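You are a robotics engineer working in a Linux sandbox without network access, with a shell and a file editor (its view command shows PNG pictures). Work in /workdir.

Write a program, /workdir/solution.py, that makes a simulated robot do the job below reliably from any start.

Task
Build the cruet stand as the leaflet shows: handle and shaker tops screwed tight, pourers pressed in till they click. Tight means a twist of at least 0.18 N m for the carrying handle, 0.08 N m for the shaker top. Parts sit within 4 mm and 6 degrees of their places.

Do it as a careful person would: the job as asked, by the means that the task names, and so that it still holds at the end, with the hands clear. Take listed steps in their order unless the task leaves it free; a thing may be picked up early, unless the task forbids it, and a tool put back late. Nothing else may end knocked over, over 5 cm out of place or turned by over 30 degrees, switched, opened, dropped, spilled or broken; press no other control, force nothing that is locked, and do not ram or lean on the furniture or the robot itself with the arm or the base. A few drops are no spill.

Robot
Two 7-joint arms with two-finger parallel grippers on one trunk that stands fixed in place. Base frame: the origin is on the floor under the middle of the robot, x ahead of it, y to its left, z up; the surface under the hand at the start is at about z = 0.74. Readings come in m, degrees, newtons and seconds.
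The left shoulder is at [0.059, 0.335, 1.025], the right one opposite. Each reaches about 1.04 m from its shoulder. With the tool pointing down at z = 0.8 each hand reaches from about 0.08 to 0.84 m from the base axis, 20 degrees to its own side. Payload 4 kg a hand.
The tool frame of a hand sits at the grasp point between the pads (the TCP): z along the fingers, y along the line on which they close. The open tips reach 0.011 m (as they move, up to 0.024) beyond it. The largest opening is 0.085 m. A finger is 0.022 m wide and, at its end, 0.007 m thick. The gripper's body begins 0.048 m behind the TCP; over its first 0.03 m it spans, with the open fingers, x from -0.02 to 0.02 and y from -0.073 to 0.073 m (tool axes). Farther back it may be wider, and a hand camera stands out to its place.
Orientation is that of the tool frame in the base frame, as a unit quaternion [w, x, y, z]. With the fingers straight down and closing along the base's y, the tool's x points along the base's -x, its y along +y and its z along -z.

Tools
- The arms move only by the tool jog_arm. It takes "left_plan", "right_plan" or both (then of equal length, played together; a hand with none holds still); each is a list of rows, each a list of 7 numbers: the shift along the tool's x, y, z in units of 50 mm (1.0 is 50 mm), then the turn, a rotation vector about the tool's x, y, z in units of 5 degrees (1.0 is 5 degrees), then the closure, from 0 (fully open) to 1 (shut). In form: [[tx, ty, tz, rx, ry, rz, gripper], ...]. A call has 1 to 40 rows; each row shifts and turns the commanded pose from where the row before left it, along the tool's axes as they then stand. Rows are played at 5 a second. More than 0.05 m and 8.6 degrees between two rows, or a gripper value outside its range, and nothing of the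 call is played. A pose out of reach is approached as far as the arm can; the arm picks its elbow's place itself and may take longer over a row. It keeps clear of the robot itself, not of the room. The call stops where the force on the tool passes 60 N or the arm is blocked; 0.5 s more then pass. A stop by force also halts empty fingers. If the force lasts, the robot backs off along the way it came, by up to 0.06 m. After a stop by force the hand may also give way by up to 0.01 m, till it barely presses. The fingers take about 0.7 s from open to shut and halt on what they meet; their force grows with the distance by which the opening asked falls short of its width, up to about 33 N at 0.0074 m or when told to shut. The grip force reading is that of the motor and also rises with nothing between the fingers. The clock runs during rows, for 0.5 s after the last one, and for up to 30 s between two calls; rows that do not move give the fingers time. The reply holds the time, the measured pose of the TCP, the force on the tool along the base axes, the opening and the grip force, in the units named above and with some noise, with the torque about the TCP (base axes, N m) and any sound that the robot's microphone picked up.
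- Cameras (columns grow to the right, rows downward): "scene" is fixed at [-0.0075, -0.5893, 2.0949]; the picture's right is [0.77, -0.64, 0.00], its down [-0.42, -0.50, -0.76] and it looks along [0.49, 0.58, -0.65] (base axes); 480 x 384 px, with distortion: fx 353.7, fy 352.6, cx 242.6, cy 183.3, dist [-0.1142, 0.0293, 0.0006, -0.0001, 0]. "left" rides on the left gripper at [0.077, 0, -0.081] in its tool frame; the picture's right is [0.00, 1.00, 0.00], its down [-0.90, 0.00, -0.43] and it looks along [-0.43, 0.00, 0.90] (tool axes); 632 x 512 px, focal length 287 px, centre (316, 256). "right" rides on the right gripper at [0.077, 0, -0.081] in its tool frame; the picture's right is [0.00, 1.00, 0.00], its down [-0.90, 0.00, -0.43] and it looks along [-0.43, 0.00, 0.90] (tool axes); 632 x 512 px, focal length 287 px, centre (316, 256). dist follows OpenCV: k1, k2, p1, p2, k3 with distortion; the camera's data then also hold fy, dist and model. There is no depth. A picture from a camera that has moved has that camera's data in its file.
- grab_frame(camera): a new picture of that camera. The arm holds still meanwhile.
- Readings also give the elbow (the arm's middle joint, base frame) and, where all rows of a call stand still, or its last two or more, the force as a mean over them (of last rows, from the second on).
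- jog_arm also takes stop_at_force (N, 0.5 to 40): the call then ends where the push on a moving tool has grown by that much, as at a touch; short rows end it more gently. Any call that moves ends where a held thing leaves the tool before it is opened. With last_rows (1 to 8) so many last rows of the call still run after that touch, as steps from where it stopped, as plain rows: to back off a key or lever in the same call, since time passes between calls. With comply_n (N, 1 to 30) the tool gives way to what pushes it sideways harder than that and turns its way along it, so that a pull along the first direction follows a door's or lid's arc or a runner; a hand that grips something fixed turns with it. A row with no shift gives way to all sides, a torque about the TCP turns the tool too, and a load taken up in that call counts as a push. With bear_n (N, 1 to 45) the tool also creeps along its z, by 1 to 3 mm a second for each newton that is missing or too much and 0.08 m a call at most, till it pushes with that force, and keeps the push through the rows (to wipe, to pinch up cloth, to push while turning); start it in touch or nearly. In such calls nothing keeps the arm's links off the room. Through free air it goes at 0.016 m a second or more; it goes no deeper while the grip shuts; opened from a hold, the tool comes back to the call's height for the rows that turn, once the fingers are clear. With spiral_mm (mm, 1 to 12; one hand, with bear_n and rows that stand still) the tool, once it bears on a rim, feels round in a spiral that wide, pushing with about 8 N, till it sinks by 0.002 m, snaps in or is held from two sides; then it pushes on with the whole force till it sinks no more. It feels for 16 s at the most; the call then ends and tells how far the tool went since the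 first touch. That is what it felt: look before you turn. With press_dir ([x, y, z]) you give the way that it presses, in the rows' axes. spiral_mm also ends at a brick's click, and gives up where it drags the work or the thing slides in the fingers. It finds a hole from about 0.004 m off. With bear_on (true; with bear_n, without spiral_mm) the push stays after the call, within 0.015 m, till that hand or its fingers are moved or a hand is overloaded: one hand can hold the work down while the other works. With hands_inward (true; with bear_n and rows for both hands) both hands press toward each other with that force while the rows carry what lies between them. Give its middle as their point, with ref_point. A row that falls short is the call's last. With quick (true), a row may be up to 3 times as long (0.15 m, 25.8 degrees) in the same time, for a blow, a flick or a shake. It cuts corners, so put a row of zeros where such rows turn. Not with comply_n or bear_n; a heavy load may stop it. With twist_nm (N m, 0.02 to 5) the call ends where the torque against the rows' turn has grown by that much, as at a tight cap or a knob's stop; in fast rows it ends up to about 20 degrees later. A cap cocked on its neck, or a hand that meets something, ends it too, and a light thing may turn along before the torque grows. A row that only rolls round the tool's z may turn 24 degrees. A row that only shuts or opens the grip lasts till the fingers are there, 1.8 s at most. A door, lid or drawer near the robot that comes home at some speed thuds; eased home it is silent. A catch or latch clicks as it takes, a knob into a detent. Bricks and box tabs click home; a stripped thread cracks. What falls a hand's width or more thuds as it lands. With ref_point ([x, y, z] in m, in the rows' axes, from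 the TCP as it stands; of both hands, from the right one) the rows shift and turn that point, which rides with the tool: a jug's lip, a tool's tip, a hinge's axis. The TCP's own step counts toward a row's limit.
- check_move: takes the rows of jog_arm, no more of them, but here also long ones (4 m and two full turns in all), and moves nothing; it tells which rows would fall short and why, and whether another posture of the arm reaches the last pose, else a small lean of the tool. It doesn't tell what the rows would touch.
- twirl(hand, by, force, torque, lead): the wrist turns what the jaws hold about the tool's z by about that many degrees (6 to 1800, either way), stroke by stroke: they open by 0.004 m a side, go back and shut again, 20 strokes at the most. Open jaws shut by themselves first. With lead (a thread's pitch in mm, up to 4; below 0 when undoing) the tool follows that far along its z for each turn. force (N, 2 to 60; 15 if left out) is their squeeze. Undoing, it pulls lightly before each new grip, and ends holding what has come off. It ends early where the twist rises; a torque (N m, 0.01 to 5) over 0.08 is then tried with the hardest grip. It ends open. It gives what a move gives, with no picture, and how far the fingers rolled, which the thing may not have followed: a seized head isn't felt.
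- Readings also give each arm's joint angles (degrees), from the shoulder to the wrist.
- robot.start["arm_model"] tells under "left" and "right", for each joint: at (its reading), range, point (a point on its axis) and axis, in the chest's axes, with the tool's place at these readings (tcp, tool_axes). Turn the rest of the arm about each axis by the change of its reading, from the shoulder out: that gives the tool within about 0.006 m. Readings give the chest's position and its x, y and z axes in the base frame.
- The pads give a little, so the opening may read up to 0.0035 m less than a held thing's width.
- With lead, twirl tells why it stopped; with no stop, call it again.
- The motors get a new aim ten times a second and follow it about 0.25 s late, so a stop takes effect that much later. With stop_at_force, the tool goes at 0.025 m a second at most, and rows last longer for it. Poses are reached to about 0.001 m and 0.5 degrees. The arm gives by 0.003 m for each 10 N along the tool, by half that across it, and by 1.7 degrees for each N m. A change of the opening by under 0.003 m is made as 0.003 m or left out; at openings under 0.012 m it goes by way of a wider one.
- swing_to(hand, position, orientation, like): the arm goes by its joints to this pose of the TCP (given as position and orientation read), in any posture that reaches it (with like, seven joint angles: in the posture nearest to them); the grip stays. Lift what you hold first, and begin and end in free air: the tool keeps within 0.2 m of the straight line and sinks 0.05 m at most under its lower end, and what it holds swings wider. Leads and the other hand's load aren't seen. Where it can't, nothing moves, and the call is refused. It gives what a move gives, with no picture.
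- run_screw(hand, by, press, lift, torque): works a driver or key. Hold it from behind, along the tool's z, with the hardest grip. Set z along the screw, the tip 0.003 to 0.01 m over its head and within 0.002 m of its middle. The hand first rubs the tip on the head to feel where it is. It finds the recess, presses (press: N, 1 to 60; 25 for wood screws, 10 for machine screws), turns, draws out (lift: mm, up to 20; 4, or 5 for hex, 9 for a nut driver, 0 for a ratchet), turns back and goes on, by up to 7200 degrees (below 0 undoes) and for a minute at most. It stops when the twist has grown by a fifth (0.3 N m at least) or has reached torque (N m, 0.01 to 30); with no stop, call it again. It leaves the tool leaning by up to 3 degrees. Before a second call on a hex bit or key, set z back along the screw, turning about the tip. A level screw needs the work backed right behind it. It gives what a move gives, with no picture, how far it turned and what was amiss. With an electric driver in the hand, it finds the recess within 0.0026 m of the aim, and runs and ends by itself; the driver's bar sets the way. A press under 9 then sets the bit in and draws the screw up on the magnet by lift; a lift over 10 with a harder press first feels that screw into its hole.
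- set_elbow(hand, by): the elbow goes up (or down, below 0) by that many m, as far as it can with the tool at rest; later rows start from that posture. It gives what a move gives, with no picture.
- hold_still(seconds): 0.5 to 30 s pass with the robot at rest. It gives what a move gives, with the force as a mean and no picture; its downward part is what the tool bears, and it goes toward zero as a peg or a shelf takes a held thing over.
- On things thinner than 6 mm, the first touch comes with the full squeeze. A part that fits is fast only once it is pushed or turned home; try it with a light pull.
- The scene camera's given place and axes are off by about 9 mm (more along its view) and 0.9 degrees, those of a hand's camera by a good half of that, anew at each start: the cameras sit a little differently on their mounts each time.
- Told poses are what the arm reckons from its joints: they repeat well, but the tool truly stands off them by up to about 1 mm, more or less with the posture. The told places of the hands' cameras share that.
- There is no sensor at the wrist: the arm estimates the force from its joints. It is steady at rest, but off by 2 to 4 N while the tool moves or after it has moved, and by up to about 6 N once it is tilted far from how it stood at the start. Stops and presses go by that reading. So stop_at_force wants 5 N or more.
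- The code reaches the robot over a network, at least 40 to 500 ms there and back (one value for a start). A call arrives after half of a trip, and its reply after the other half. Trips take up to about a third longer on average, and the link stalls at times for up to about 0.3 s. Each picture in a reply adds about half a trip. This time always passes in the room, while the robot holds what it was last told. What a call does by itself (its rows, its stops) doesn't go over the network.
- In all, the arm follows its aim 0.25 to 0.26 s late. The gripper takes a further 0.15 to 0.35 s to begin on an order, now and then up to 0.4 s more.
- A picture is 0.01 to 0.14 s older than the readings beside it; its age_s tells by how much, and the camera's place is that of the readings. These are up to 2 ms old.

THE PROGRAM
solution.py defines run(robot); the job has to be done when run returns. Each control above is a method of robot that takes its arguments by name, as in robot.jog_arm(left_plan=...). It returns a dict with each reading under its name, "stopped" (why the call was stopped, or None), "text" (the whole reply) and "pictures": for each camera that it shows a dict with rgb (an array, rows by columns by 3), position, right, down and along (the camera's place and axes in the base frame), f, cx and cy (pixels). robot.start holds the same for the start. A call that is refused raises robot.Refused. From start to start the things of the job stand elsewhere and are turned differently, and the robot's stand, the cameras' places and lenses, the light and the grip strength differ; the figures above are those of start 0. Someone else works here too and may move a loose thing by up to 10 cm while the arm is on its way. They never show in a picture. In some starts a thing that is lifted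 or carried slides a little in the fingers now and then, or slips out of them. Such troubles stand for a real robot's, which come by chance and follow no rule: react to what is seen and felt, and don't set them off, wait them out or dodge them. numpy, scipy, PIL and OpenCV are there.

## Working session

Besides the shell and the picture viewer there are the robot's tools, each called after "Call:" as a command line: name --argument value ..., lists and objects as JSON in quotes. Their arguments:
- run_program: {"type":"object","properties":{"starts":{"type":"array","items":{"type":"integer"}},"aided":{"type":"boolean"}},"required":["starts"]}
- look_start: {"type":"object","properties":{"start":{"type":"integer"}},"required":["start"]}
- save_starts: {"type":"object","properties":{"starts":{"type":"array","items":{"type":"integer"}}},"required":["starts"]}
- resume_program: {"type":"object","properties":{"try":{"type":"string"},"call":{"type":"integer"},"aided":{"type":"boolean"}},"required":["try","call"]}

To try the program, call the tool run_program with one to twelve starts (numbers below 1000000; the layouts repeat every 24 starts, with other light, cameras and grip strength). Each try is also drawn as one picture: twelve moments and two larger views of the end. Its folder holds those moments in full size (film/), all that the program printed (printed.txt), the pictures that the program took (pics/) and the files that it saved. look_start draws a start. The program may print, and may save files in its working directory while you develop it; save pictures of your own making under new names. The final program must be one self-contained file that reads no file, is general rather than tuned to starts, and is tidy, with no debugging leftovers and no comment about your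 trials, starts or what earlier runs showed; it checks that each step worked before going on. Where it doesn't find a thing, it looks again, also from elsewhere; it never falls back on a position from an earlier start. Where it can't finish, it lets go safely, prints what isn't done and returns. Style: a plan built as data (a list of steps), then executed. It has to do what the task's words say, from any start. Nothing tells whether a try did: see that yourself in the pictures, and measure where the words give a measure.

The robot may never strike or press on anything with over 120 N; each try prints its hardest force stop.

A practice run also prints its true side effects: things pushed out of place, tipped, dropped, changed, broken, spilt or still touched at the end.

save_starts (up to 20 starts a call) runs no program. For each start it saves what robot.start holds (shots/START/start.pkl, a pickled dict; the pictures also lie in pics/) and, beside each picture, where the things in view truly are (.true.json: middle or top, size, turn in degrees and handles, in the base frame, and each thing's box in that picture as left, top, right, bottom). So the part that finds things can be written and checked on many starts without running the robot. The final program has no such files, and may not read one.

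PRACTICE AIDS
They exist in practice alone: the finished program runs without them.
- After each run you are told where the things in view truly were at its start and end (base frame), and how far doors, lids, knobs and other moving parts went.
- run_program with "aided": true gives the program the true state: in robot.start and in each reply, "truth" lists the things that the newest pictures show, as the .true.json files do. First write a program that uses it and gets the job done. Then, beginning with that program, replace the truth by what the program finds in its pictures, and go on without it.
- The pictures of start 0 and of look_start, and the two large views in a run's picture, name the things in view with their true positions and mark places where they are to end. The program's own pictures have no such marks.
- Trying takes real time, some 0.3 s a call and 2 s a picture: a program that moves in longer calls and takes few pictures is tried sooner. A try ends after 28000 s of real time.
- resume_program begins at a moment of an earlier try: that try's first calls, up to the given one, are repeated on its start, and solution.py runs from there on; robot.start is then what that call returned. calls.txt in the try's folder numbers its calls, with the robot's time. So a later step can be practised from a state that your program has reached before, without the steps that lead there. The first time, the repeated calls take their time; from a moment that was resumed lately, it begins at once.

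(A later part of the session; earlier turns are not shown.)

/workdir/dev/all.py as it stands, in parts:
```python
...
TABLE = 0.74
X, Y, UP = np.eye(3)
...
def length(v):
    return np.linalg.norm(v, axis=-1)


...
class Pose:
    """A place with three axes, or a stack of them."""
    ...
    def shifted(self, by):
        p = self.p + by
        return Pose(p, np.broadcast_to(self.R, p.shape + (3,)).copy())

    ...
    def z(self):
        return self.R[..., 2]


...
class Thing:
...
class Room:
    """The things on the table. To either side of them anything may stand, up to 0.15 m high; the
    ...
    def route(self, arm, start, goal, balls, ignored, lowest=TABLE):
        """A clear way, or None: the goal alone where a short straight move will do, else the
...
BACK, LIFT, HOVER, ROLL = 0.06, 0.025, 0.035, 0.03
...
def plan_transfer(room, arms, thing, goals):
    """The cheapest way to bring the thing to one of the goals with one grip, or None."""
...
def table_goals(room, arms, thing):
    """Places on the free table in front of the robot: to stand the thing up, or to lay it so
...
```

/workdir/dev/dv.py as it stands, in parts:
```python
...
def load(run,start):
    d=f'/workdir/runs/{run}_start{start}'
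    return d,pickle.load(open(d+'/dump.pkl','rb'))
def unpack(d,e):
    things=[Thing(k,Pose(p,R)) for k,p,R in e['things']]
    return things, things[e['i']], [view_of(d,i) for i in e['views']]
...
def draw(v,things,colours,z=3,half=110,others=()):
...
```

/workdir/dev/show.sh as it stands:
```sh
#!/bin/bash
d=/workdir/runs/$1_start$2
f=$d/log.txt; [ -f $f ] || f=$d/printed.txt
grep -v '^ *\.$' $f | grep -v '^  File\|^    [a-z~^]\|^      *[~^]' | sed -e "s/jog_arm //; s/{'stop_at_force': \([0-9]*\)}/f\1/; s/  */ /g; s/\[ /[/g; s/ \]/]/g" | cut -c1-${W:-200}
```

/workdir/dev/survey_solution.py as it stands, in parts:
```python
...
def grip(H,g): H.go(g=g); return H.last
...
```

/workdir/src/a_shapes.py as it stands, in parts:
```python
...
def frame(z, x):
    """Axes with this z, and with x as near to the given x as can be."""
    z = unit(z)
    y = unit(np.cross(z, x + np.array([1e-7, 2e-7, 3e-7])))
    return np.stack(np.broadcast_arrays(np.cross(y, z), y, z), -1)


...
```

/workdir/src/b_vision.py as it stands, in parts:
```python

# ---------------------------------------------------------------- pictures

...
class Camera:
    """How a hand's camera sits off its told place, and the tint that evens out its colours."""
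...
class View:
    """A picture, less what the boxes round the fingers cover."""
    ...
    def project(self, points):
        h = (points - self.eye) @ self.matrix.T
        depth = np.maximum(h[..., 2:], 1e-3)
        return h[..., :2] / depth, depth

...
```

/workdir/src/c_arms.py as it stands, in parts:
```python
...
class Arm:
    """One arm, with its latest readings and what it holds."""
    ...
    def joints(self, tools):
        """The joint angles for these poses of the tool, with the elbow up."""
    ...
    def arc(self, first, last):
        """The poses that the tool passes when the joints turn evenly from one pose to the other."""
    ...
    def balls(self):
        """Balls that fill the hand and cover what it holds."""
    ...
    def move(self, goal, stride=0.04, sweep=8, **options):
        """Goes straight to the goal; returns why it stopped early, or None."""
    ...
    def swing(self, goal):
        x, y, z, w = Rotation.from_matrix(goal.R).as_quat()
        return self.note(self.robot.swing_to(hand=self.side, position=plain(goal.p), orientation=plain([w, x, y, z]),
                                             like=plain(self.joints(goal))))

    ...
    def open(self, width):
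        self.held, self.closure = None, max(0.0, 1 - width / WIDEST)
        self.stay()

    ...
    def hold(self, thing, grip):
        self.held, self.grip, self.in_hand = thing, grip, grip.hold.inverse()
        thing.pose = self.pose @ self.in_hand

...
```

```bash
cd /workdir; for s in 25 46; do echo "=== $s"; W=175 dev/show.sh 026 $s | sed -n '/STEP set_in handle/,$p' | head -52; done
```

```text
=== 25
 228 #113 STEP set_in handle cpu 41
 243 #121 confirm handle [119, 121] True [1.03, 1.37, 0.95, 1.31] moved [-2.6 -3.1 -0.1] err [1.3 -0.7 -0.1] tilt 89/88
 259 #129 confirm handle [127, 129] True [1.2, 1.2, 1.12, 1.14] moved [-0.6 -1.4 0.4] err [1.1 -1.9 0.1] tilt 89/88
 259 #129 way handle left w10/20 a90 lean 1 cost 7.1 -> L [420. 303.5 755.]
 276 #141 in hand handle 141 [1.0, 1.28] moved [-0. 0. -0.1] 0 err [0. -2.5 -0.2] tilt 90/89
 276 #141 aim [420.1 243.5 774.6]
 282 #145 l f6 [420.7 244.7 773.9] F [2. 0.1 -1.5] Tz 0.0 w 10.0 TOUCH 
 283 #146 l f6 [420.3 243.6 772.7] F [1.9 0.1 0.6] Tz 0.08 w 10.0 TOUCH 
 303 #155 confirm handle [153, 155] True [1.25, 1.26, 1.2, 1.2] moved [-0.7 1.6 -0.7] err [-0.3 -0.2 0.] tilt 89/88
 303 #155 way handle left w10/20 a60 lean 30 cost 5.1 -> U [420. 320. 740.]
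 314 #164 REFUSED swing_to it found no way there; nothing moved
 314 #164 REFUSED swing_to it found no way there; nothing moved
 319 #165 l f6 [420.4 234.6 771.5] F [-0.4 -1. 0.6] Tz 0.13 w 10.0 TOUCH 
 320 #166 l f6 [420.1 234.5 771.5] F [-0.2 -1.3 1.] Tz 0.18 w 10.0 TOUCH 
 323 #168 STEP set_in handle cpu 46
 323 #168 SEARCH handle [420. 240.3 754.4]
 344 #180 found [420.3 241.2 754.1] [0. -1. 0.]
 366 #186 confirm handle [184, 186] True [1.31, 1.3, 1.22, 1.22] moved [0. -0.5 1.] err [-0.7 -0.3 0.1] tilt 89/88
 366 #186 way handle left w10/20 a60 lean 28 cost 4.9 -> U [420. 320. 740.]
 377 #195 REFUSED swing_to it found no way there; nothing moved
 377 #195 REFUSED swing_to it found no way there; nothing moved
 382 #196 l f6 [420.7 234.8 771.1] F [1.1 -3. 1.4] Tz 0.19 w 10.0 TOUCH 
 383 #197 l f6 [420.6 234.7 771.1] F [1.2 -3.2 1.9] Tz 0.2 w 10.0 TOUCH 
 386 #199 STEP set_in handle cpu 49
 386 #199 SEARCH handle [420.5 240.7 754.1]
 407 #211 found [420.6 241.1 753.9] [0. -1. 0.]
 429 #217 confirm handle [215, 217] True [1.32, 1.31, 1.29, 1.29] moved [0.4 -0.5 1.7] err [-0.2 -0.4 0.1] tilt 89/88
 429 #217 way handle left w10/20 a60 lean 27 cost 4.9 -> U [420. 320. 740.]
 440 #226 REFUSED swing_to it found no way there; nothing moved
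 440 #226 REFUSED swing_to it found no way there; nothing moved
 445 #227 l f6 [421.3 235.2 771.] F [-0.5 -0.4 0.9] Tz 0.17 w 10.0 TOUCH 
 446 #228 l f6 [421.2 235.1 771.] F [-0.4 -1.4 1.2] Tz 0.15 w 10.0 TOUCH 
 449 #230 STEP set_in handle cpu 53
 449 #230 SEARCH handle [421. 241.1 754.]
 470 #242 found [420. 241.4 753.8] [0. -1. 0.]
 491 #248 confirm handle [246, 248] True [1.3, 1.3, 1.26, 1.26] moved [-0.1 -0.2 1.3] err [0. -0.8 1.] tilt 89/88
 491 #248 way handle left w10/20 a60 lean 28 cost 4.9 -> U [420. 320. 740.]
 502 #257 REFUSED swing_to it found no way there; nothing moved
 502 #257 REFUSED swing_to it found no way there; nothing moved
 508 #258 l f6 [419.7 235.3 770.8] F [1.1 -0.1 0.3] Tz 0.16 w 10.0 TOUCH 
 509 #259 l f6 [419.8 235.2 770.8] F [0.8 0.2 0.4] Tz 0.15 w 10.0 TOUCH 
 511 #261 STEP set_in handle cpu 56
 511 #261 SEARCH handle [419.6 241. 753.8]
 533 #273 found [419.1 240.8 753.9] [0. -1. 0.]
 553 #279 confirm handle [277, 279] True [1.2, 1.2, 1.28, 1.28] moved [0.1 -0. 1.6] err [0.1 -0.3 0.9] tilt 89/88
 553 #279 way handle left w10/20 a60 lean 27 cost 4.9 -> U [420. 320. 740.]
 564 #288 REFUSED swing_to it found no way there; nothing moved
 564 #288 REFUSED swing_to it found no way there; nothing moved
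 570 #289 l f6 [418.9 235.1 771.3] F [1.7 -1.1 1.9] Tz 0.32 w 9.6 TOUCH 
 571 #290 l f6 [418.8 235. 771.3] F [1.5 -1.3 1.3] Tz 0.25 w 9.6 TOUCH 
 587 #294 END cpu 59
=== 46
 263 #109 STEP set_in handle cpu 39
 276 #116 confirm handle [114, 116] True [0.62, 1.36, 0.69, 1.31] moved [-2.5 1.9 -0.2] err [1. 0.9 -0.1] tilt 89/88
 276 #116 way handle left w10/20 a105 lean 16 cost 7.8 -> L [420. 303.5 755.]
 300 #128 in hand handle 128 [0.85, 1.08] moved [-0. -0. 0.] 0 err [-0.4 -0.7 0.2] tilt 90/90
 300 #128 aim [419.9 230.6 773.8]
 306 #132 l f6 [419.9 230.6 773.3] F [0.5 0.4 1.3] Tz 0.1 w 9.6 TOUCH 
 307 #133 l f6 [420.1 230.8 773.] F [0.2 0.8 -0.2] Tz 0.11 w 9.6 TOUCH 
 330 #142 confirm handle [140, 142] True [1.07, 1.06, 1.12, 1.12] moved [0.4 0.7 -1.3] err [0.6 -0.2 -0.1] tilt 89/88
 330 #142 way handle left w10/20 a60 lean 30 cost 4.9 -> U [420. 320. 740.]
 344 #151 REFUSED swing_to it found no way there; nothing moved
 345 #152 REFUSED swing_to it found no way there; nothing moved
 352 #153 l f6 [257.3 279. 740.1] F [0.1 1.6 -1.4] Tz 0.19 w 9.6 
 353 #154 l {} [257.2 279.2 739.9] F [0.2 1.8 -0.8] Tz 0.22 w 19.6 {'heard': 'thud'}
 355 #155 l {} [256.9 249.7 792.5] F [1.8 1.9 -1.1] Tz 0.09 w 19.6 {'heard': 'thud'}
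 355 #155 STEP set_in handle cpu 43
 355 #155 SEARCH handle [257.4 285. 723.1]
 549 #244 found [868.1 74.6 754.] [-0.1 -1. 0.1]
 549 #244 TROUBLE no way to get at the handle
 549 #244 STEP set_in handle cpu 60
 549 #244 SEARCH handle [868.1 74.6 754.]
 771 #325 found [885.7 -31.3 777.] [-0.7 0.1 -0.7]
 771 #325 TROUBLE no way to get at the vinegar cruet
 771 #325 STEP set_in handle cpu 75
 771 #325 SEARCH vinegar cruet [900.2 -59. 760.6]
 805 #331 found [900.1 -59.1 760.4] [1. 0. -0.1]
 805 #331 TROUBLE no way to get at the vinegar cruet
 808 #332 STEP set_in handle cpu 76
 808 #332 SEARCH vinegar cruet [900.1 -59.1 760.4]
 844 #337 found [898.3 -59.7 761.9] [1. 0. -0.1]
 844 #337 TROUBLE no way to get at the vinegar cruet
 852 #340 END cpu 77
```

```bash
cd /workdir && cat dev/p1.py | head -30; cat dev/r1.py; cat dev/test_swing.py; cat runs/020_start0/log.txt | cut -c1-200 | head -30
```

```text
exec(open('/workdir/dev/lib.py').read())
W=pickle.load(open('/workdir/dev/worlds.pkl','rb'))
class FakeRobot:
    start=pickle.load(open('/workdir/shots/0/start.pkl','rb'))
def world(s):
    room=Room(); room.things=[Thing(k,Pose(p.copy(),R.copy())) for k,p,R in W[s][0]]
    for t in room.things:
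        if t.kind=='red board' and t.pose.R[0,0]<0: t.pose=t.pose.spun(180)
        if isinstance(t.shape,Lathe): t.pose=Pose(t.pose.p,frame(t.pose.z,UP if abs(t.pose.z[2])<.9 else X))
    ys=np.concatenate([(t.pose@t.shape.around)[:,1] for t in room.things]); room.sides=(ys.min()-.06,ys.max()+.06)
    return room
SE={'rail':('rail','stand',(0,0,44),24,0,12),'handle':('handle','rail',(0,26,8),16,5,30),'oil':('oil cruet','rail',(-48,26,-28),36,0,30),'vin':('vinegar cruet','rail',(48,26,-28),36,0,30),
'p1':('pourer','oil',(0,0,100),12,4,30),'p2':('pourer','vin',(0,0,100),12,4,30),'salt':('salt shaker','rail',(-52,-33,-28),36,0,30),'pepper':('pepper shaker','rail',(52,-33,-28),36,0,30),
't1':('top','salt',(0,0,60),6,3,30),'t2':('top','pepper',(0,0,60),6,3,30),'pot':('pot','rail',(0,-35,-28),36,0,30)}
def desc(w,t):
    a=w.start@w.grip.hold; b=w.end@w.grip.hold
    return f"{w.arm.side[0]}{w.grip.width*1e3:.0f}{'n' if w.grip.opening-w.grip.width<.007 else ''}a{w.grip.lean}{'' if abs(angle(a.z,-UP)-w.grip.lean)<3 else 'l%.0f'%angle(a.z,-UP)}c{w.cost-(0 if w.goal.seat or t.kind=='stand' else 3 if w.end.z[2]>.9 else 5.5):.0f}{'S' if w.goal.seat else 'U' if w.end.z[2]>.9 else 'L'}"
if __name__=='__main__':
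  print({k:len(grips(k)) for k in GRIPS})
  for s in map(int,sys.argv[1:]):
    t0=time.time(); room=world(s); arms=[Arm(FakeRobot,x) for x in('left','right')]; placed={}; out=[]
    st=[t for t in room.things if t.kind=='stand'][0]; placed['stand']=st
    def resting_on(thing):
        return [t for t in room.without(thing) if isinstance(t.shape,Lathe) and min(thing.distance(t.pose@t.shape.around-h*UP).min() for h in(.008,.016,.024))<-.002]
    def aside(thing):
        for b in resting_on(thing):
            w=plan_transfer(room,arms,b,table_goals(room,arms,b)); out.append('aside '+b.kind+(desc(w,b) if w else 'FAIL'))
            if w: b.pose=w.end
    aside(st); w=plan_transfer(room,arms,st,table_goals(room,arms,st)); out.append('stand'+(desc(w,st) if w else 'FAIL'))
    st.pose=w.end if w else Pose(np.array([.42,0,TABLE]),turn(UP,180))
from dv import *
import pickle
class R: start=pickle.load(open('/workdir/shots/0/start.pkl','rb'))
def world(run,st,call):
    d,D=load(run,st)
    e=[e for e in D if e['views'][-1]['call']==call][-1]
    things,th,views=unpack(d,e)
    room=Room(); room.things=things
    ac=np.concatenate([(t.pose@t.shape.around)[:,1] for t in things]); room.sides=ac.min()-.06,ac.max()+.06
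    arms=[Arm(R,'left'),Arm(R,'right')]
    return room,arms,th,views
if __name__=='__main__':
    room,arms,th,views=world('018',7,356)
    a=arms[1]; a.pose=views[-1].tool; a.width=.0432
    print(a.pose.p,a.pose.z,a.joints(a.pose),a.slack(a.pose), room.gaps(stack([a.pose]),a.balls(),None)*1e3)
    for dz in (0,.02,.05,.1,.15,.2,.25):
        p=a.pose.shifted(dz*UP); print(dz,a.joints(p),a.slack(p),(room.gaps(stack([p]),a.balls(),None)*1e3).min())
    for t in (0,-1,1):
        L=line(a.pose.shifted(.23*UP),a.rest,.015,5,t); print(t,a.slack(L).min(),abs(np.diff(a.joints(L),axis=0)).max(), a.joints(L)[a.slack(L).argmin()])
    room,arms,th,views=world('018',23,383)
    print(th.pose.p,th.pose.z)
    for a in arms:
      for g in grips('pourer'):
        if g.lean==60: print(a.side,g.hold.R[:,0],g.opening,rate(room,a,th,g,spins_of('pourer',[th.pose]),LIFT).min(), [ (rate(room,a,th,g,spins_of('pourer',G.poses),HOVER).min()) for G in table_goals(room,arms,th)[:1]])

np.set_printoptions(precision=1, suppress=True, linewidth=220)
def run(robot):
    arm = Arm(robot, 'left')
    def say(tag, goal, t0):
        r = arm.reply
        print(tag, f"dt {r['time_s']-t0:.1f} gap {arm.pose.gap(goal)[0]*1e3:.1f} {arm.pose.gap(goal)[1]:.1f}", np.round(r['left_joint angles']), arm.joints(goal).round(), np.array(r['left_force']), r['stopped'])
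    def sw(goal):
        t0 = arm.reply['time_s']
        try: arm.swing(goal)
        except robot.Refused as e: print('REFUSED', e); return
        say('swing', goal, t0)
    def mv(goal, **k):
        t0 = arm.reply['time_s']; arm.move(goal, **k); say('move ', goal, t0)
    P = lambda x,y,z,yaw,lean=0: Pose(np.array([x,y,z]), pointing(yaw,lean))
    sw(arm.rest); print(arm.reply['text'])
    for g in [P(.45,.28,1.03,12), P(.45,.28,1.03,260), P(.45,.28,1.03,260), P(.45,.28,1.0,250), P(.6,.1,1.0,200,-20), P(.4,0,.98,0,30), P(.4,.3,.95,100,-30), P(.66,.38,1.0,90)]:
        sw(g)
    for g in [P(.66,.38,1.0,180), P(.66,.38,1.0,260), P(.66,.38,.95,260), P(.45,.1,.95,260), P(.45,.1,.95,130), P(.45,.1,.95,0)]:
        mv(g, stride=.045)
    sw(arm.pose)
    for g in [P(.45,.1,.95,130), P(.45,.1,.95,250), P(.45,.1,.95,130),P(.45,.1,.95,0)]:
        t0 = arm.reply['time_s']
        roll = twist(arm.pose.R[:,0], g.R[:,0], g.z); n = int(np.ceil(abs(roll)/23))
        arm.jog([[0,0,0,0,0,roll/n/5,0]]*n); say('roll ', g, t0)
    sw(arm.rest)cat: runs/020_start0/log.txt: No such file or directory
```

```bash
cd /workdir && for s in 34 29; do echo "=== $s"; W=150 dev/show.sh 026 $s | grep -B2 -A3 -m1 REFUSED; done; for s in 26 28; do echo "=== $s"; W=150 dev/show.sh 026 $s | grep -B3 -A6 REFUSED; done; grep -c swing_to runs/026_*/calls.txt; cat dev/dv.py
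```

```text
=== 34
 336 #169 confirm handle [167, 169] True [0.75, 1.06, 0.75, 1.05] moved [3.4 -0.1 -2.2] err [-0. 0.5 1.] tilt 89/88
 336 #169 way handle left w10/20 a60 lean 30 cost 5.0 -> U [420. 320. 740.]
 346 #178 REFUSED swing_to it found no way there; nothing moved
 346 #178 REFUSED swing_to it found no way there; nothing moved
 351 #179 l f6 [307. 249.1 771.2] F [0.8 0.9 -1.5] Tz 0.11 w 10.0 TOUCH 
 352 #180 l f6 [307.1 249.1 771.2] F [0.8 1.1 0.1] Tz 0.08 w 10.0 TOUCH 
=== 29
 517 #209 confirm handle [207, 209] True [0.85, 1.19, 0.86, 1.15] moved [-3.9 1.3 -3.2] err [-0.6 1.2 1.1] tilt 89/88
 517 #209 way handle left w10/20 a60 lean 30 cost 4.8 -> U [420. 320. 740.]
 532 #218 REFUSED swing_to it found no way there; nothing moved
 532 #218 REFUSED swing_to it found no way there; nothing moved
 538 #219 l f6 [415. 235.4 771.] F [0. -0.3 0.2] Tz 0.15 w 10.0 TOUCH 
 540 #220 l f6 [414.9 235.4 771.] F [-0.3 -0.4 0.1] Tz 0.15 w 10.0 TOUCH 
=== 26
 854 #386 STEP set_in pepper shaker cpu 52
 874 #394 confirm pepper shaker [392, 394] True [1.2, 1.35, 1.22, 1.23] moved [-2.3 -1. 5.] err [0.1 -0.5 1.8] tilt 88/90
 874 #394 way pepper shaker left w33/43 a20 lean 66 cost 4.1 -> pepper shaker [373. 35.4 755.9]
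 888 #403 REFUSED swing_to it found no way there; nothing moved
 900 #407 in hand pepper shaker 407 [0.85, 1.48] moved [-2.7 3. -2.2] 1 err [-2.9 2.9 -2.4] tilt 2/2
 900 #407 aim [427.9 232. 805.4]
 906 #411 l f6 [427.9 232.4 803.9] F [1. -0.7 0.9] Tz 0.0 w 31.9 TOUCH 
 908 #412 l f6 [428.2 232.1 803.9] F [1.1 -1.4 0.5] Tz -0.02 w 31.9 TOUCH 
 911 #414 STEP set_in pepper shaker cpu 53
 923 #421 confirm pepper shaker [419, 421] True [1.02, 1.64] moved [3.4 -4. -0.] err [-0.1 -1. -1.5] tilt 0/0
=== 28
2046 #875 r f6 [419.7 -316.8 771.4] F [1.7 0.4 0.3] Tz 0.04 w 32.4 TOUCH 
2060 #884 confirm pepper shaker [882, 884] True [1.66, 1.65, 1.49, 1.58] moved [1.2 1.9 0.5] err [-0.6 2. 0.5] tilt 90/90
2060 #884 way pepper shaker right w33/43 a45 lean 45 cost 5.1 -> U [420. -240. 740.]
2075 #893 REFUSED swing_to it found no way there; nothing moved
2087 #897 in hand pepper shaker 897 [1.17, 1.34] moved [-0.2 0.2 0.] 0 err [-0.1 0.1 2.3] tilt 0/1
2087 #897 aim [425.7 -249.8 786.9]
2094 #901 r f6 [426.7 -249.7 789.5] F [-0.5 1.1 2.1] Tz 0.16 w 32.0 TOUCH 
2095 #902 r f6 [426.7 -249.9 789.5] F [-0.6 1.1 2.1] Tz 0.17 w 32.0 TOUCH 
2099 #904 STEP set_in pepper shaker cpu 91
2120 #911 confirm pepper shaker [909, 911] True [1.28, 1.28] moved [-0.1 -0.5 -0.] err [-0.1 0.4 2.6] tilt 0/0
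runs/026_start25/calls.txt:58
runs/026_start26/calls.txt:64
runs/026_start28/calls.txt:207
runs/026_start29/calls.txt:71
runs/026_start31/calls.txt:69
runs/026_start34/calls.txt:59
runs/026_start46/calls.txt:107
runs/026_start47/calls.txt:72
"""helpers to replay dumps"""
import sys, pickle, glob, json, types
sys.path.insert(0,'/workdir')
import numpy as np, cv2
src=''.join(open(f).read() for f in sorted(glob.glob('/workdir/src/[a-z]_*.py')))
S=types.ModuleType('S'); sys.modules['S']=S; exec(compile(src,'S','exec'),S.__dict__)
from S import *
np.set_printoptions(precision=1,suppress=True,linewidth=200)
_N = {'cruet stand':'stand','holed rail':'rail','green oil cruet':'oil cruet','brown vinegar cruet':'vinegar cruet','white salt shaker':'salt shaker','black pepper shaker':'pepper shaker','blue toothpick pot':'pot','carrying handle':'handle','pourer':'pourer','shaker top':'top','red drying board':'red board','white cruet board':'white board'}
_G={}
def view_of(d, info):
    if d not in _G:
        calls=[int(l.split()[0]) for l in open(d+'/calls.txt') if 'grab_frame' in l]
        fs=sorted([f for f in glob.glob(d+'/pics/*.png') if '/000_' not in f],key=lambda f:int(f.split('/')[-1].split('_')[0]))
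        _G[d]=[(f,np.array(json.load(open(f[:-4]+'.json'))['position']),np.array(json.load(open(f[:-4]+'.json'))['right'])) for f in fs],calls
    fs,calls=_G[d]
    k=calls.index(info['call']) if info['call'] in calls else 0
    f=min(enumerate(fs),key=lambda a:length(a[1][1]-info['told'][0])+.1*length(a[1][2]-info['told'][1][:,0])+1e-6*abs(a[0]-k))[1]
    assert length(f[1]-info['told'][0])<1e-3
    f=f[0]
    rgb=cv2.imread(f)[...,::-1].copy()
    p,R=info['told']; L=info['lens']
    pic=dict(rgb=rgb,position=p,right=R[:,0],down=R[:,1],along=R[:,2],f=L[0,0],cx=L[0,2]+.5,cy=L[1,2]+.5)
    tool=Pose(*info['tool'])
    v=View(pic,Camera(Pose(*info['mount']),info['tint']),[tool@corners(b) for b in hand_boxes(info['width'])[:7]])
    v.tool=tool; v.truth=info['truth']; v.call=info['call']; v.side=info['side']; v.width=info['width']
    return v
def load(run,start):
    d=f'/workdir/runs/{run}_start{start}'
    return d,pickle.load(open(d+'/dump.pkl','rb'))
def unpack(d,e):
    things=[Thing(k,Pose(p,R)) for k,p,R in e['things']]
    return things, things[e['i']], [view_of(d,i) for i in e['views']]
def centre(th): return th.pose @ (np.array([0,0,{'stand':.034,'rail':.004,'red board':.016,'white board':.005}.get(th.kind, th.shape.height/2)]))
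def err(th,truth):
    c=centre(th); T=[t for t in truth if _N.get(t['name'])==th.kind]
    if not T: return np.full(3,np.nan),None
    t=min(T,key=lambda t:length(c-t['centre'])); return (c-t['centre'])*1e3,t
def draw(v,things,colours,z=3,half=110,others=()):
    c=v.project(things[0].middle)[0]
    x0,y0=int(np.clip(c[0]-half,0,632-2*half)),int(np.clip(c[1]-half,0,512-2*half))
    im=cv2.resize(v.rgb[y0:y0+2*half,x0:x0+2*half,::-1],None,fx=z,fy=z,interpolation=cv2.INTER_CUBIC)
    for th,col in zip(things,colours):
        pts=visible_outline(th,v,others)[0]
        for u in v.project(pts)[0]:
            cv2.circle(im,(int((u[0]-x0+.5)*z),int((u[1]-y0+.5)*z)),1,col,-1)
    return im
```

```bash
cd /workdir && cat > dev/s1.py <<'EOF'
from dv import *
class R: start=pickle.load(open('/workdir/shots/0/start.pkl','rb'))
def world(run,st,call,tag='confirm'):
    d,D=load(run,st)
    e=[e for e in D if e['views'][-1]['call']==call and e['tag']==tag][-1]
    things=[Thing(k,Pose(p,Rr)) for k,p,Rr in e['things']]
    room=Room(); room.things=things; room.sides=[x for x in D if x['tag']=='step'][-1]['sides']
    return room,[Arm(R,'left'),Arm(R,'right')],things[e['i']],e
def stray(arc):
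    a,b=arc.p[0],arc.p[-1]; t=np.clip((arc.p-a)@(b-a)/(length(b-a)**2+1e-9),0,1)
    return length(arc.p-a-t[:,None]*(b-a)).max(), min(a[2],b[2])-arc.p[:,2].min()
if __name__=='__main__':
  for st,call in ((25,155),(34,169),(46,142),(28,884)):
    room,arms,th,e=world('026',st,call)
    way=plan_transfer(room,arms,th,table_goals(room,arms,th)); arm=way.arm
    arm.pose=(way.start@way.grip.hold).shifted(LIFT*UP); arm.width=way.grip.width; arm.hold(th,way.grip)
    goal=(way.end@way.grip.hold).shifted(HOVER*UP)
    legs=room.route(arm,arm.pose,goal,arm.balls(),th)
    print(st,[l.p*1e3 for l in legs],arm.joints(legs[0]).round(),arm.joints(legs[1]).round(),np.array(stray(arm.arc(*legs[:2])))*1e3, legs[0].z.round(2), legs[1].z.round(2))
EOF
cd dev && python3 s1.py
```

```text
25 [array([420.2, 233.9, 844.7]), array([420. , 303.1, 844.7]), array([420. , 303.1, 844.7])] [  35.   37.    0.  106.   28.   59. -144.] [ 40.  52.   0. 102.  43.  78.  20.] [8.4 6.3] [-0.   0.5 -0.9] [ 0.   0.9 -0.5]
34 [array([302.5, 249.9, 844.7]), array([370.2, 307.6, 844.7]), array([420. , 303.1, 844.7])] [  44.   29.    0.  125.   27.   51. -156.] [ 43.  50.   0. 110.  41.  74.  15.] [4.9 2.4] [ 0.   0.5 -0.9] [ 0.   0.9 -0.5]
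46 [array([304.6, 266.4, 844.7]), array([300. , 336.4, 844.7]), array([420. , 336.9, 844.7])] [  42.   28.    0.  127.   29.   50. -156.] [-48.  48.   0. 123. -39.  67.  -7.] [95.6 19.1] [ 0.   0.5 -0.9] [-0.  -0.9 -0.5]
28 [array([ 300.1, -315.4,  821.9]), array([ 308.6, -276.6,  821.9]), array([ 425.5, -249.5,  821.9])] [ 44.  40.   0. 127.  38.  54.  11.] [-20.  42.   0. 119. -32.  60. 166.] [87.4 12.8] [-0.  -0.7 -0.7] [-0.3  0.6 -0.7]
```

```bash
cd /workdir && cat > dev/test_swing.py <<'EOF'

import pickle
np.set_printoptions(precision=2, suppress=True, linewidth=220)
def run(robot):
    robot.start.update(robot.hold_still(seconds=0.5))
    robot.start['arm_model'] = dict(left=dict(point=[0, [0.0588, 0.3352, 0]]), right=dict(point=[0, [0.0576, -0.3348, 0]]))
    arm = Arm(robot, 'left'); arm.closure = 1; F = open('log.txt', 'w')
    def sw(tag, goal):
        try: arm.swing(goal); ok = True
        except robot.Refused as e: ok = False
        print(tag, ok, goal.p*1e3, arm.joints(goal).round(), np.round(arm.reply['left_joint angles']), file=F, flush=True)
        return ok
    home = arm.pose; print(home.p, home.R, arm.reply['left_joint angles'], file=F)
    ends = [Pose(np.array([.42, .3031, home.p[2]]), frame([0, .866, -.5], s*UP)) for s in (1, -1)]
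    end = min(ends, key=lambda e: abs(arm.joints(e)[6] - 20))
    sw('same', home)
    for dz in (0, .02, .05, .1):
        arm.move(home.shifted(dz*UP))
        if sw(f'whole+{dz}', end.shifted(dz*UP)):
            sw('back', home.shifted(dz*UP)); break
    arm.move(home); arc = arm.arc(home, end); n = len(arc.p)
    for k in (8, 7, 6, 5, 4, 3, 2, 1):
        if sw(f'part {k}/8', arc[(n-1)*k//8]): break
    for j in range(k+1, 9): sw(f'then {j}/8', arc[(n-1)*j//8])
EOF
cat src/a_shapes.py src/b_vision.py src/c_arms.py dev/test_swing.py > solution.py
```

```text
(no output)
```

Call:
resume_program --try "026_start25" --call 164 --aided true

```text
start 25: the program ran to its end; ended at 331 s after 14 calls; force stops 0; side effects: cruet handle is still touched; picture: runs/027_start25/film.png
truly, at the start (base frame, m): cruet stand middle [0.599, -0.122, 0.774], turned -8.0 degrees; holed rail middle [0.545, 0.13, 0.774], turned -90.0 degrees; green oil cruet middle [0.68, -0.53, 0.763], turned 176.0 degrees; brown vinegar cruet middle [0.703, -0.264, 0.806], turned 105.0 degrees; white salt shaker middle [0.422, -0.287, 0.756], turned 89.0 degrees; black pepper shaker middle [0.533, -0.377, 0.783], turned 68.0 degrees; blue toothpick pot middle [0.602, -0.411, 0.783], turned -108.0 degrees; carrying handle middle [0.677, 0.085, 0.772], turned 127.0 degrees; pourer middle [0.655, 0.19, 0.772], turned -90.0 degrees; pourer middle [0.548, 0.021, 0.75], turned 109.0 degrees; shaker top middle [0.587, -0.294, 0.758], turned 88.0 degrees; shaker top middle [0.658, -0.392, 0.758], turned -128.0 degrees; white cruet board middle [0.6, -0.35, 0.745], turned -90.0 degrees; red drying board middle [0.6, 0.13, 0.756], turned -90.0 degrees
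truly, at the end (base frame, m): cruet stand middle [0.378, -0.051, 0.774], turned -180.0 degrees; holed rail middle [0.378, -0.05, 0.788], turned -180.0 degrees; green oil cruet middle [0.68, -0.53, 0.763], turned 176.0 degrees; brown vinegar cruet middle [0.703, -0.264, 0.806], turned 105.0 degrees; white salt shaker middle [0.422, -0.287, 0.756], turned 89.0 degrees; black pepper shaker middle [0.533, -0.377, 0.783], turned 68.0 degrees; blue toothpick pot middle [0.602, -0.411, 0.783], turned -108.0 degrees; carrying handle middle [0.42, 0.321, 0.837], turned -68.0 degrees; pourer middle [0.655, 0.19, 0.772], turned -90.0 degrees; pourer middle [0.548, 0.021, 0.75], turned 109.0 degrees; shaker top middle [0.587, -0.294, 0.758], turned 88.0 degrees; shaker top middle [0.658, -0.392, 0.758], turned -128.0 degrees; red drying board middle [0.6, 0.13, 0.756], turned -90.0 degrees; white cruet board middle [0.6, -0.35, 0.745], turned -90.0 degrees; blue saucer middle [0.52, -0.7, 0.758], turned -90.0 degrees
```

```bash
cd /workdir && cat runs/027_start25/log.txt | cut -c1-200
```

```text
[0.42 0.24 0.84] [[-0.    1.   -0.  ]
 [ 0.88  0.    0.48]
 [ 0.48 -0.   -0.88]] [35.7, 35.4, 3.0, 107.3, 26.1, 56.7, -141.3]
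same True [419.5 235.8 844.9] [  34.   36.    0.  107.   27.   58. -143.] [  36.   35.    3.  107.   26.   57. -141.]
whole+0 False [420.  303.1 844.9] [ 40.  52.   0. 102.  43.  78.  20.] [  36.   35.    3.  107.   26.   57. -141.]
whole+0.02 False [420.  303.1 864.9] [ 40.  50.   0. 102.  43.  80.  22.] [  36.   33.    3.  106.   25.   60. -140.]
whole+0.05 False [420.  303.1 894.9] [ 40.  46.   0. 102.  42.  82.  24.] [  36.   30.    3.  105.   25.   64. -138.]
whole+0.1 False [420.  303.1 944.9] [ 40.  41.   0. 101.  42.  87.  29.] [  36.   26.    3.  101.   23.   71. -134.]
part 8/8 False [420.  303.1 844.9] [ 40.  52.   0. 102.  43.  78.  20.] [  35.   35.    2.  107.   27.   57. -142.]
part 7/8 True [417.05 296.84 841.93] [ 39.  50.   0. 103.  41.  75.  -3.] [ 38.  50.  -0. 103.  42.  75.  -3.]
then 8/8 True [420.  303.1 844.9] [ 40.  52.   0. 102.  43.  78.  20.] [ 39.  52.   0. 103.  44.  77.  20.]
```

```bash
cd /workdir && grep -c JOINTS runs/026_*/log.txt; grep -h JOINTS runs/026_*/log.txt | head; cat > dev/s2.py <<'EOF'
from dv import *
out=[]
for s in (10,7,5,22,23,2):
    st=pickle.load(open(f'/workdir/shots/{s}/start.pkl','rb')); 
    xs,ys=np.meshgrid(np.arange(.6,.1,-.0025),np.arange(.6,-.6,-.0025),indexing='ij'); P=np.dstack([xs,ys,0*xs+TABLE]); im=np.zeros(P.shape,np.uint8)
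    for side,m in (('left',ys>0),('right',ys<=0)):
        v=View(st['pictures'][side],Camera(),[]); px=v.project(P)[0]
        w=cv2.remap(v.rgb,px.astype(np.float32),None,cv2.INTER_LINEAR); im[m]=w[m]
    im=im[...,::-1].copy()
    for x in (.2,.25,.3,.35): r=int((.6-x)/.0025); im[r,::4]=(0,0,255); cv2.putText(im,str(x),(2,r-2),0,.35,(0,255,255))
    cv2.putText(im,f'layout {s}',(200,15),0,.5,(0,255,255)); out.append(im)
cv2.imwrite('/workdir/v/edge.png',np.vstack([np.hstack(out[i:i+2]) for i in (0,2,4)]))
EOF
cd dev && python3 s2.py
```

```text
runs/026_start25/log.txt:0
runs/026_start26/log.txt:1
runs/026_start28/log.txt:0
runs/026_start29/log.txt:0
runs/026_start31/log.txt:0
runs/026_start34/log.txt:0
runs/026_start46/log.txt:0
runs/026_start47/log.txt:0
1466 #780   JOINTS [ 22.  20. -36. 111.  14.  55.  82.] [ 50.  16.   0. 111.   0.  53.  96.] [295.2 -55.8 929.2] [0.  0.1]
```

View /workdir/v/edge.png

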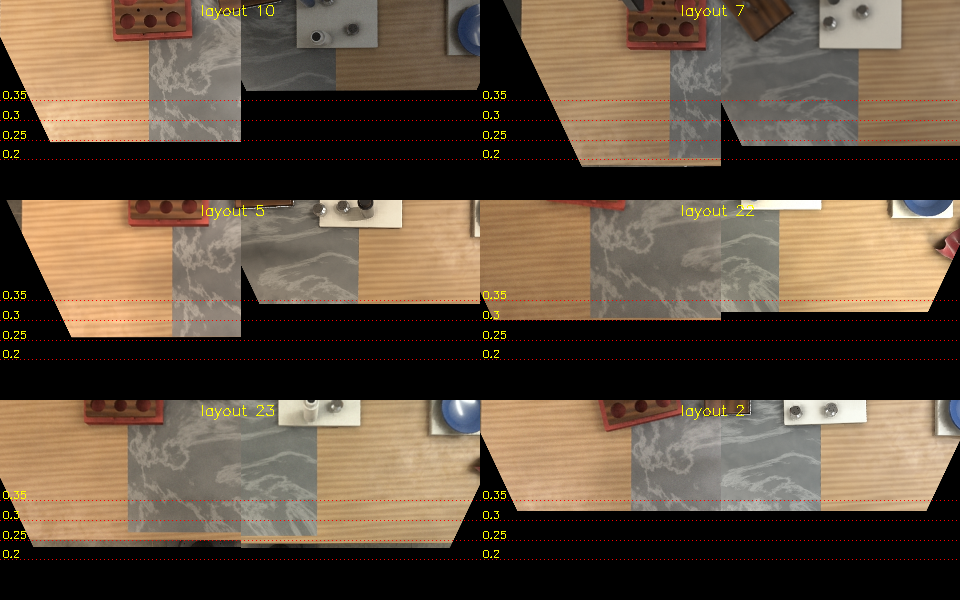

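```bash
cd /workdir && W=160 dev/show.sh 026 47 | sed -n '/STEP screw_handle/,/STEP set_in vinegar cruet/p' | cut -c1-150; W=160 dev/show.sh 026 28 | sed -n '/STEP set_in pepper shaker/,/STEP set_in salt top/p' | cut -c1-140 | head -40
```

```text
 319 #156 STEP screw_handle handle cpu 42
 333 #162 confirm handle [160, 162] True [1.35, 1.35] moved [0.3 -0.6 0.] err [0.9 0.6 0.2] tilt 0/0
 333 #162 way handle left w30/40 a0 lean 0 cost 0.2 -> None None
 404 #169 twirl l {'by': 900, 'force': 30, 'torque': 0.26, 'lead': 1.25} [421.7 -24.7 921.4] F [0.5 0.1 -2.4] Tz 0.0 w 44.5 {'fingers rolled': 800.0, 
 472 #170 twirl l {'by': 900, 'force': 30, 'torque': 0.26, 'lead': 1.25} [420.9 -25. 918.5] F [1.1 0.8 -3.] Tz -0.08 w 44.5 the twist at the wrist ros
 478 #174 l f5 [422.6 -24.6 952.2] F [-1. 0.4 -1.3] Tz -0.17 w 0.0 TOUCH 
 480 #175 l f5 [422.5 -24.2 943.2] F [-2.3 -1.1 -0.4] Tz -0.03 w 0.0 TOUCH 
 481 #176 l f5 [422.6 -24.4 943.2] F [-1.7 -2. -0.7] Tz -0.02 w 0.0 TOUCH 
 482 #177 height handle 0.3
 510 #186 confirm rail [181, 183, 186] True [1.64, 1.64] moved [0.7 -0.2 -0.] err [0.3 -0. -0.3] tilt 0/0 dyaw -0.3
 510 #186 STEP set_in oil cruet cpu 43
 532 #195 confirm oil cruet [193, 195] True [1.54, 1.54, 1.29, 1.29] moved [-1.7 -0.8 -0.6] err [1.3 0.6 -3.2] tilt 96/92
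 537 #200 confirm oil cruet [198, 200] True [1.51, 1.51, 1.26, 1.26] moved [1.2 -0.3 0.8] err [2.6 0.4 -1.9] tilt 95/92
 537 #200 way oil cruet right w46/56 a120 lean 24 cost 7.3 -> L [420. -296. 763.]
 551 #208 r {} [832.1 -265.7 947.9] F [-1.6 1.1 1.6] Tz 0.03 w 22.1 stopped in row 6 (right hand): the held thing left the tool; the commanded pose is
 551 #208 TROUBLE it slipped out of the fingers
 554 #210 STEP set_in oil cruet cpu 44
 554 #210 SEARCH oil cruet [847.2 -266.1 938.]
 564 #214 found [818.1 -255.6 765.7] [1. -0.1 -0.2]
 577 #220 confirm oil cruet [218, 220] True [1.56, 1.57, 1.38, 1.38] moved [1.3 -2.5 -3.2] err [3.7 -0. -1.2] tilt 101/101
 582 #225 confirm oil cruet [223, 225] True [1.53, 1.53, 1.3, 1.31] moved [-0.3 0.5 2.7] err [2.6 0.6 -1.7] tilt 105/101
 582 #225 way oil cruet right w46/56 a105 lean 15 cost 9.6 -> L [420. -296. 763.]
 605 #237 in hand oil cruet 237 [1.04, 1.36] moved [0.1 0.3 -4.2] 2 err [0.1 1.5 -2.1] tilt 88/86
 605 #237 aim [419.8 -285.8 778.3]
 612 #241 r f6 [420.3 -286.1 778.1] F [-1.3 0.4 -0.5] Tz -0.13 w 45.6 TOUCH 
 613 #242 r f6 [420. -286.1 778.1] F [-1.6 -0.5 0.1] Tz -0.19 w 45.6 TOUCH 
 627 #251 confirm oil cruet [249, 251] True [1.52, 1.52, 1.38, 1.39] moved [-0.2 -0.8 0.3] err [0.2 0.9 -0.] tilt 90/90
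 627 #251 way oil cruet right w46/56 a60 lean 30 cost 4.8 -> U [420. 240. 740.]
 649 #262 in hand oil cruet 262 [-0.25, 1.2] moved [-9.6 16.8 -7.5] 2 err [3.4 -3.1 1.3] tilt 2/1
 649 #262 aim [435.1 213.7 796.3]
 655 #266 r f6 [434.9 213.9 797.9] F [-0.5 -1.5 0.2] Tz -0.27 w 38.1 TOUCH 
 657 #267 r f6 [435.6 214.2 797.8] F [-0.5 -1.1 -0.3] Tz -0.22 w 38.1 TOUCH 
 676 #277 confirm oil cruet [275, 277] True [0.6, 1.37] moved [-4.1 3.7 -0.] err [0.4 0.2 1.5] tilt 0/0
 676 #277 way oil cruet left w21/31 a0 lean 0 cost 0.6 -> oil cruet [469.7 -26.8 755.7]
 695 #290 confirm rail [288, 290] True [1.58, 1.58] moved [0.1 -0. -0.1] err [0.4 -0. -0.4] tilt 0/0 dyaw -0.4
 695 #290 in hand oil cruet 290 [1.26, 1.44] moved [-0.1 -0. -0.2] 0 err [0.4 -0.3 1.2] tilt 0/0
 695 #290 aim [470.4 -26.7 872.1]
 704 #294 l f6 [470.1 -27.5 873.6] F [0.4 2.8 -1.1] Tz 0.06 w 21.8 TOUCH 
 706 #295 l f6 [470.1 -27.5 873.6] F [0.2 2.4 -0.7] Tz 0.05 w 21.8 TOUCH 
 710 #300 sits oil cruet [298, 300] True [1.65, 1.65] err [0.8 1.2 -0.4] tilt 0/0
 710 #300 STEP set_in vinegar cruet cpu 50
1290 #564 STEP set_in pepper shaker cpu 60
1290 #564 SEARCH pepper shaker False
1474 #639 found [917.7 -599.1 761.6] [-0.3 -1. -0.1]
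1474 #639 TROUBLE no way to get at the pepper shaker
1474 #639 STEP set_in pepper shaker cpu 68
1474 #639 SEARCH pepper shaker [917.7 -599.1 761.6]
1668 #714 found [920.6 -584.1 763.5] [-0.3 -0.9 -0.]
1668 #714 TROUBLE no way to get at the pepper shaker
1668 #714 STEP set_in pepper shaker cpu 78
1668 #714 SEARCH pepper shaker [920.6 -584.1 763.5]
1864 #789 found [877. 512.5 751.2] [1. 0. -0.]
1864 #789 TROUBLE no way to get at the pepper shaker
1864 #789 STEP set_in pepper shaker cpu 86
1864 #789 SEARCH pepper shaker [877. 512.5 751.2]
1974 #832 found [662.7 -214. 753.5] [0.4 0.9 -0.]
1990 #838 confirm pepper shaker [836, 838] True [1.06, 1.02, 0.89, 0.88] moved [0.1 0. 2.9] err [0.8 0. 0.5] tilt 90/90
1990 #838 way pepper shaker right w33/43 a90 lean 3 cost 6.9 -> L [420. -273. 756.5]
2006 #847 in hand pepper shaker 847 [0.77, 1.15] moved [0. -3.1 -5.1] 0 err [0.2 -1.8 -3.1] tilt 89/90
2006 #847 aim [419.9 -233.7 776.8]
2012 #851 r f6 [419.8 -234.1 773.] F [-0.6 0.3 0.6] Tz 0.21 w 32.4 TOUCH 
2014 #852 r f6 [419.8 -233.9 772.9] F [0.4 1.1 -0.5] Tz 0.11 w 32.4 TOUCH 
2022 #859 confirm pepper shaker [857, 859] True [1.18, 1.14, 1.04, 1.04] moved [-1.5 2.1 3.8] err [1.4 0.9 0.5] tilt 90/90
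2022 #859 way pepper shaker right w33/43 a90 lean 0 cost 7.0 -> L [420. -353. 756.5]
2038 #870 in hand pepper shaker 870 [0.98, 1.22] moved [0. -0.1 0.] 0 err [0.4 0.3 -0.6] tilt 90/90
2038 #870 aim [419.9 -316.9 772.]
2045 #874 r f6 [419.2 -317.1 771.5] F [1.7 0.8 0.3] Tz 0.18 w 32.4 TOUCH 
2046 #875 r f6 [419.7 -316.8 771.4] F [1.7 0.4 0.3] Tz 0.04 w 32.4 TOUCH 
2060 #884 confirm pepper shaker [882, 884] True [1.66, 1.65, 1.49, 1.58] moved [1.2 1.9 0.5] err [-0.6 2. 0.5] tilt 90/90
2060 #884 way pepper shaker right w33/43 a45 lean 45 cost 5.1 -> U [420. -240. 740.]
2075 #893 REFUSED swing_to it found no way there; nothing moved
2087 #897 in hand pepper shaker 897 [1.17, 1.34] moved [-0.2 0.2 0.] 0 err [-0.1 0.1 2.3] tilt 0/1
2087 #897 aim [425.7 -249.8 786.9]
2094 #901 r f6 [426.7 -249.7 789.5] F [-0.5 1.1 2.1] Tz 0.16 w 32.0 TOUCH 
2095 #902 r f6 [426.7 -249.9 789.5] F [-0.6 1.1 2.1] Tz 0.17 w 32.0 TOUCH 
2099 #904 STEP set_in pepper shaker cpu 91
2120 #911 confirm pepper shaker [909, 911] True [1.28, 1.28] moved [-0.1 -0.5 -0.] err [-0.1 0.4 2.6] tilt 0/0
2120 #911 way pepper shaker right w33/43 a0 lean 0 cost 1.3 -> pepper shaker [379.2 41.6 755.3]
2150 #924 confirm rail [922, 924] True [1.09, 1.09] moved [0.7 -0.2 0.] err [0.6 0.1 -0.7] tilt 0/0 dyaw 0.1
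2150 #924 in hand pepper shaker 924 [0.98, 1.35] moved [1.4 -2. -6.8] 0 err [1.3 -2.4 -4.1] tilt 0/0
2150 #924 aim [378.3 43.4 826.6]
```

```bash
cd /workdir && for s in 26 28 31 47; do echo "== $s"; grep -h "height\|stroke \|heard" runs/026_start$s/log.txt | sed -e 's/.*height/h/; s/.*stroke /st /; s/.*heard/heard/' | grep -v "strokes" | tr '\n' ';'; echo; grep -h "in hand" runs/026_start$s/log.txt | sed -e 's/  */ /g' | awk '{ $1=""; print }' | cut -c1-110 | grep -v "moved \[ *-\?0\.[0-9]* *-\?0\.[0-9]* *-\?0\.[0-9]* *\]"; done
```

```text
== 26
h handle 0.5;heard': 'snap'};heard': 'snap'};st right 80.0;h top 5.2;h top 0.3;h top 0.3;st right 80.0;h top 5.0;h top 0.2;h top 0.1;
 #60 in hand stand 60 [0.94, 1.41] moved [-1.9 0.1 -1.7] 0 err [-0. 0.2 -2.9] tilt 0/0 dyaw -0.2
 #125 STEP set_in handle cpu 40
 #407 in hand pepper shaker 407 [0.85, 1.48] moved [-2.7 3. -2.2] 1 err [-2.9 2.9 -2.4] tilt 2/2
== 28
h handle 0.0;heard': 'snap'};heard': 'snap'};st right 80.0;h top 5.4;h top 0.4;h top 0.1;st right 80.0;h top 5.1;h top 0.4;h top 0.2;
 #92 in hand stand 92 [1.01, 1.32] moved [ 0. 0. -2.9] 0 err [ 0.5 0.5 -2.3] tilt 0/0 dyaw 0.2
 #145 STEP set_in handle cpu 41
 #246 in hand oil cruet 246 [0.58, 1.01] moved [-2.2 3.8 -4. ] 1 err [-1.6 2.8 -0.5] tilt 1/1
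 #367 in hand pourer 367 [0.83, 1.16] moved [-1.1 1.1 -0.5] 0 err [-1.3 0.6 -0.2] tilt 0/1
 #482 in hand pourer 482 [0.89, 1.48] moved [-1.2 2.1 -0.9] 0 err [-0.6 1.2 0. ] tilt 0/0
 #847 in hand pepper shaker 847 [0.77, 1.15] moved [ 0. -3.1 -5.1] 0 err [ 0.2 -1.8 -3.1] tilt 89/90
 #924 in hand pepper shaker 924 [0.98, 1.35] moved [ 1.4 -2. -6.8] 0 err [ 1.3 -2.4 -4.1] tilt 0/0
== 31
h handle -0.2;heard': 'snap'};heard': 'snap'};st left 80.0;h top 4.6;h top -0.3;h top -0.3;st left 80.0;h top 4.8;h top -0.1;h top -0.4;
 #60 in hand stand 60 [0.98, 1.41] moved [ 0.4 -0. -3.7] 0 err [-1.6 -0. -3.8] tilt 0/1 dyaw 0.6
 #108 STEP set_in handle cpu 39
 #238 in hand vinegar cruet 238 [1.23, 1.53] moved [-1.4 5.2 0.5] 2 err [-0.4 2.9 -0.3] tilt 2/0
== 47
h handle 0.3;heard': 'thud'};heard': 'snap'};heard': 'snap'};st right 80.0;h top 4.9;h top 0.0;h top -0.2;st right 80.0;h top 5.0;h top 0.1;h top -0.2;
 #62 in hand stand 62 [1.09, 1.39] moved [-1. 0. -2.8] 0 err [-1.2 -0.3 -2.7] tilt 0/0 dyaw -0.1
 #128 STEP set_in handle cpu 40
 #237 in hand oil cruet 237 [1.04, 1.36] moved [ 0.1 0.3 -4.2] 2 err [ 0.1 1.5 -2.1] tilt 88/86
 #262 in hand oil cruet 262 [-0.25, 1.2] moved [-9.6 16.8 -7.5] 2 err [ 3.4 -3.1 1.3] tilt 2/1
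 #425 in hand pourer 425 [0.79, 1.14] moved [ 0.1 1.8 -0.5] 0 err [ 0.3 -0.6 -0.3] tilt 89/90
```

```bash
cd /workdir/dev && cat g7.py; cat > s3.py <<'EOF'
from dv import *
ims=[]
for run,st,call in (('026',47,200),('026',47,237),('026',47,251),('026',47,262),('026',28,838),('026',28,924)):
    d,D=load(run,st); e=[e for e in D if e['views'][-1]['call']==call][-1]
    things,th,views=unpack(d,e); ims.append(cv2.resize(draw(views[-1],[th],[(0,0,255)],z=2,half=130),(400,400)))
cv2.imwrite('/workdir/v/a.png',np.vstack([np.hstack(ims[:3]),np.hstack(ims[3:])]))
EOF
python3 s3.py
```

```text
exec(open('/workdir/dev/g5.py').read().split("if __name__=='__main__':\n  res")[0])
for s in map(int,sys.argv[1:]):
    t0=time.time(); views,T=views_of(s); G=truth_things(s,T); things=[]; out=[]
    for k in STOCK:
        th=find(k,BACK_OF_TABLE if k=='leaflet' else WHOLE_TABLE,views,things)
        if th is None: out.append(k+' MISSED'); continue
        d,a,i=err(th,G)
        if d>(15 if k=='leaflet' else 4) or a>6: out.append(f'{k} OFF {d:.0f}mm {a:.0f}deg')
        if th.lies:
            fl=[judge(v,views,things) for v in shake_up(Thing(k,th.pose.turned(np.pi*UP,th.middle)),views,things)]
            m=judge(th,views,things)[0]
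            flm=[f[0] for f in fl if f[1].pose.z@th.pose.z<0]
            if k!='handle' or flm: out.append(f"({k} lies {m:.2f}{' flip %.2f'%max(flm) if flm else ''})")
        things.append(th)
    print(s,f'{time.time()-t0:.0f}s',*out,flush=True)
```

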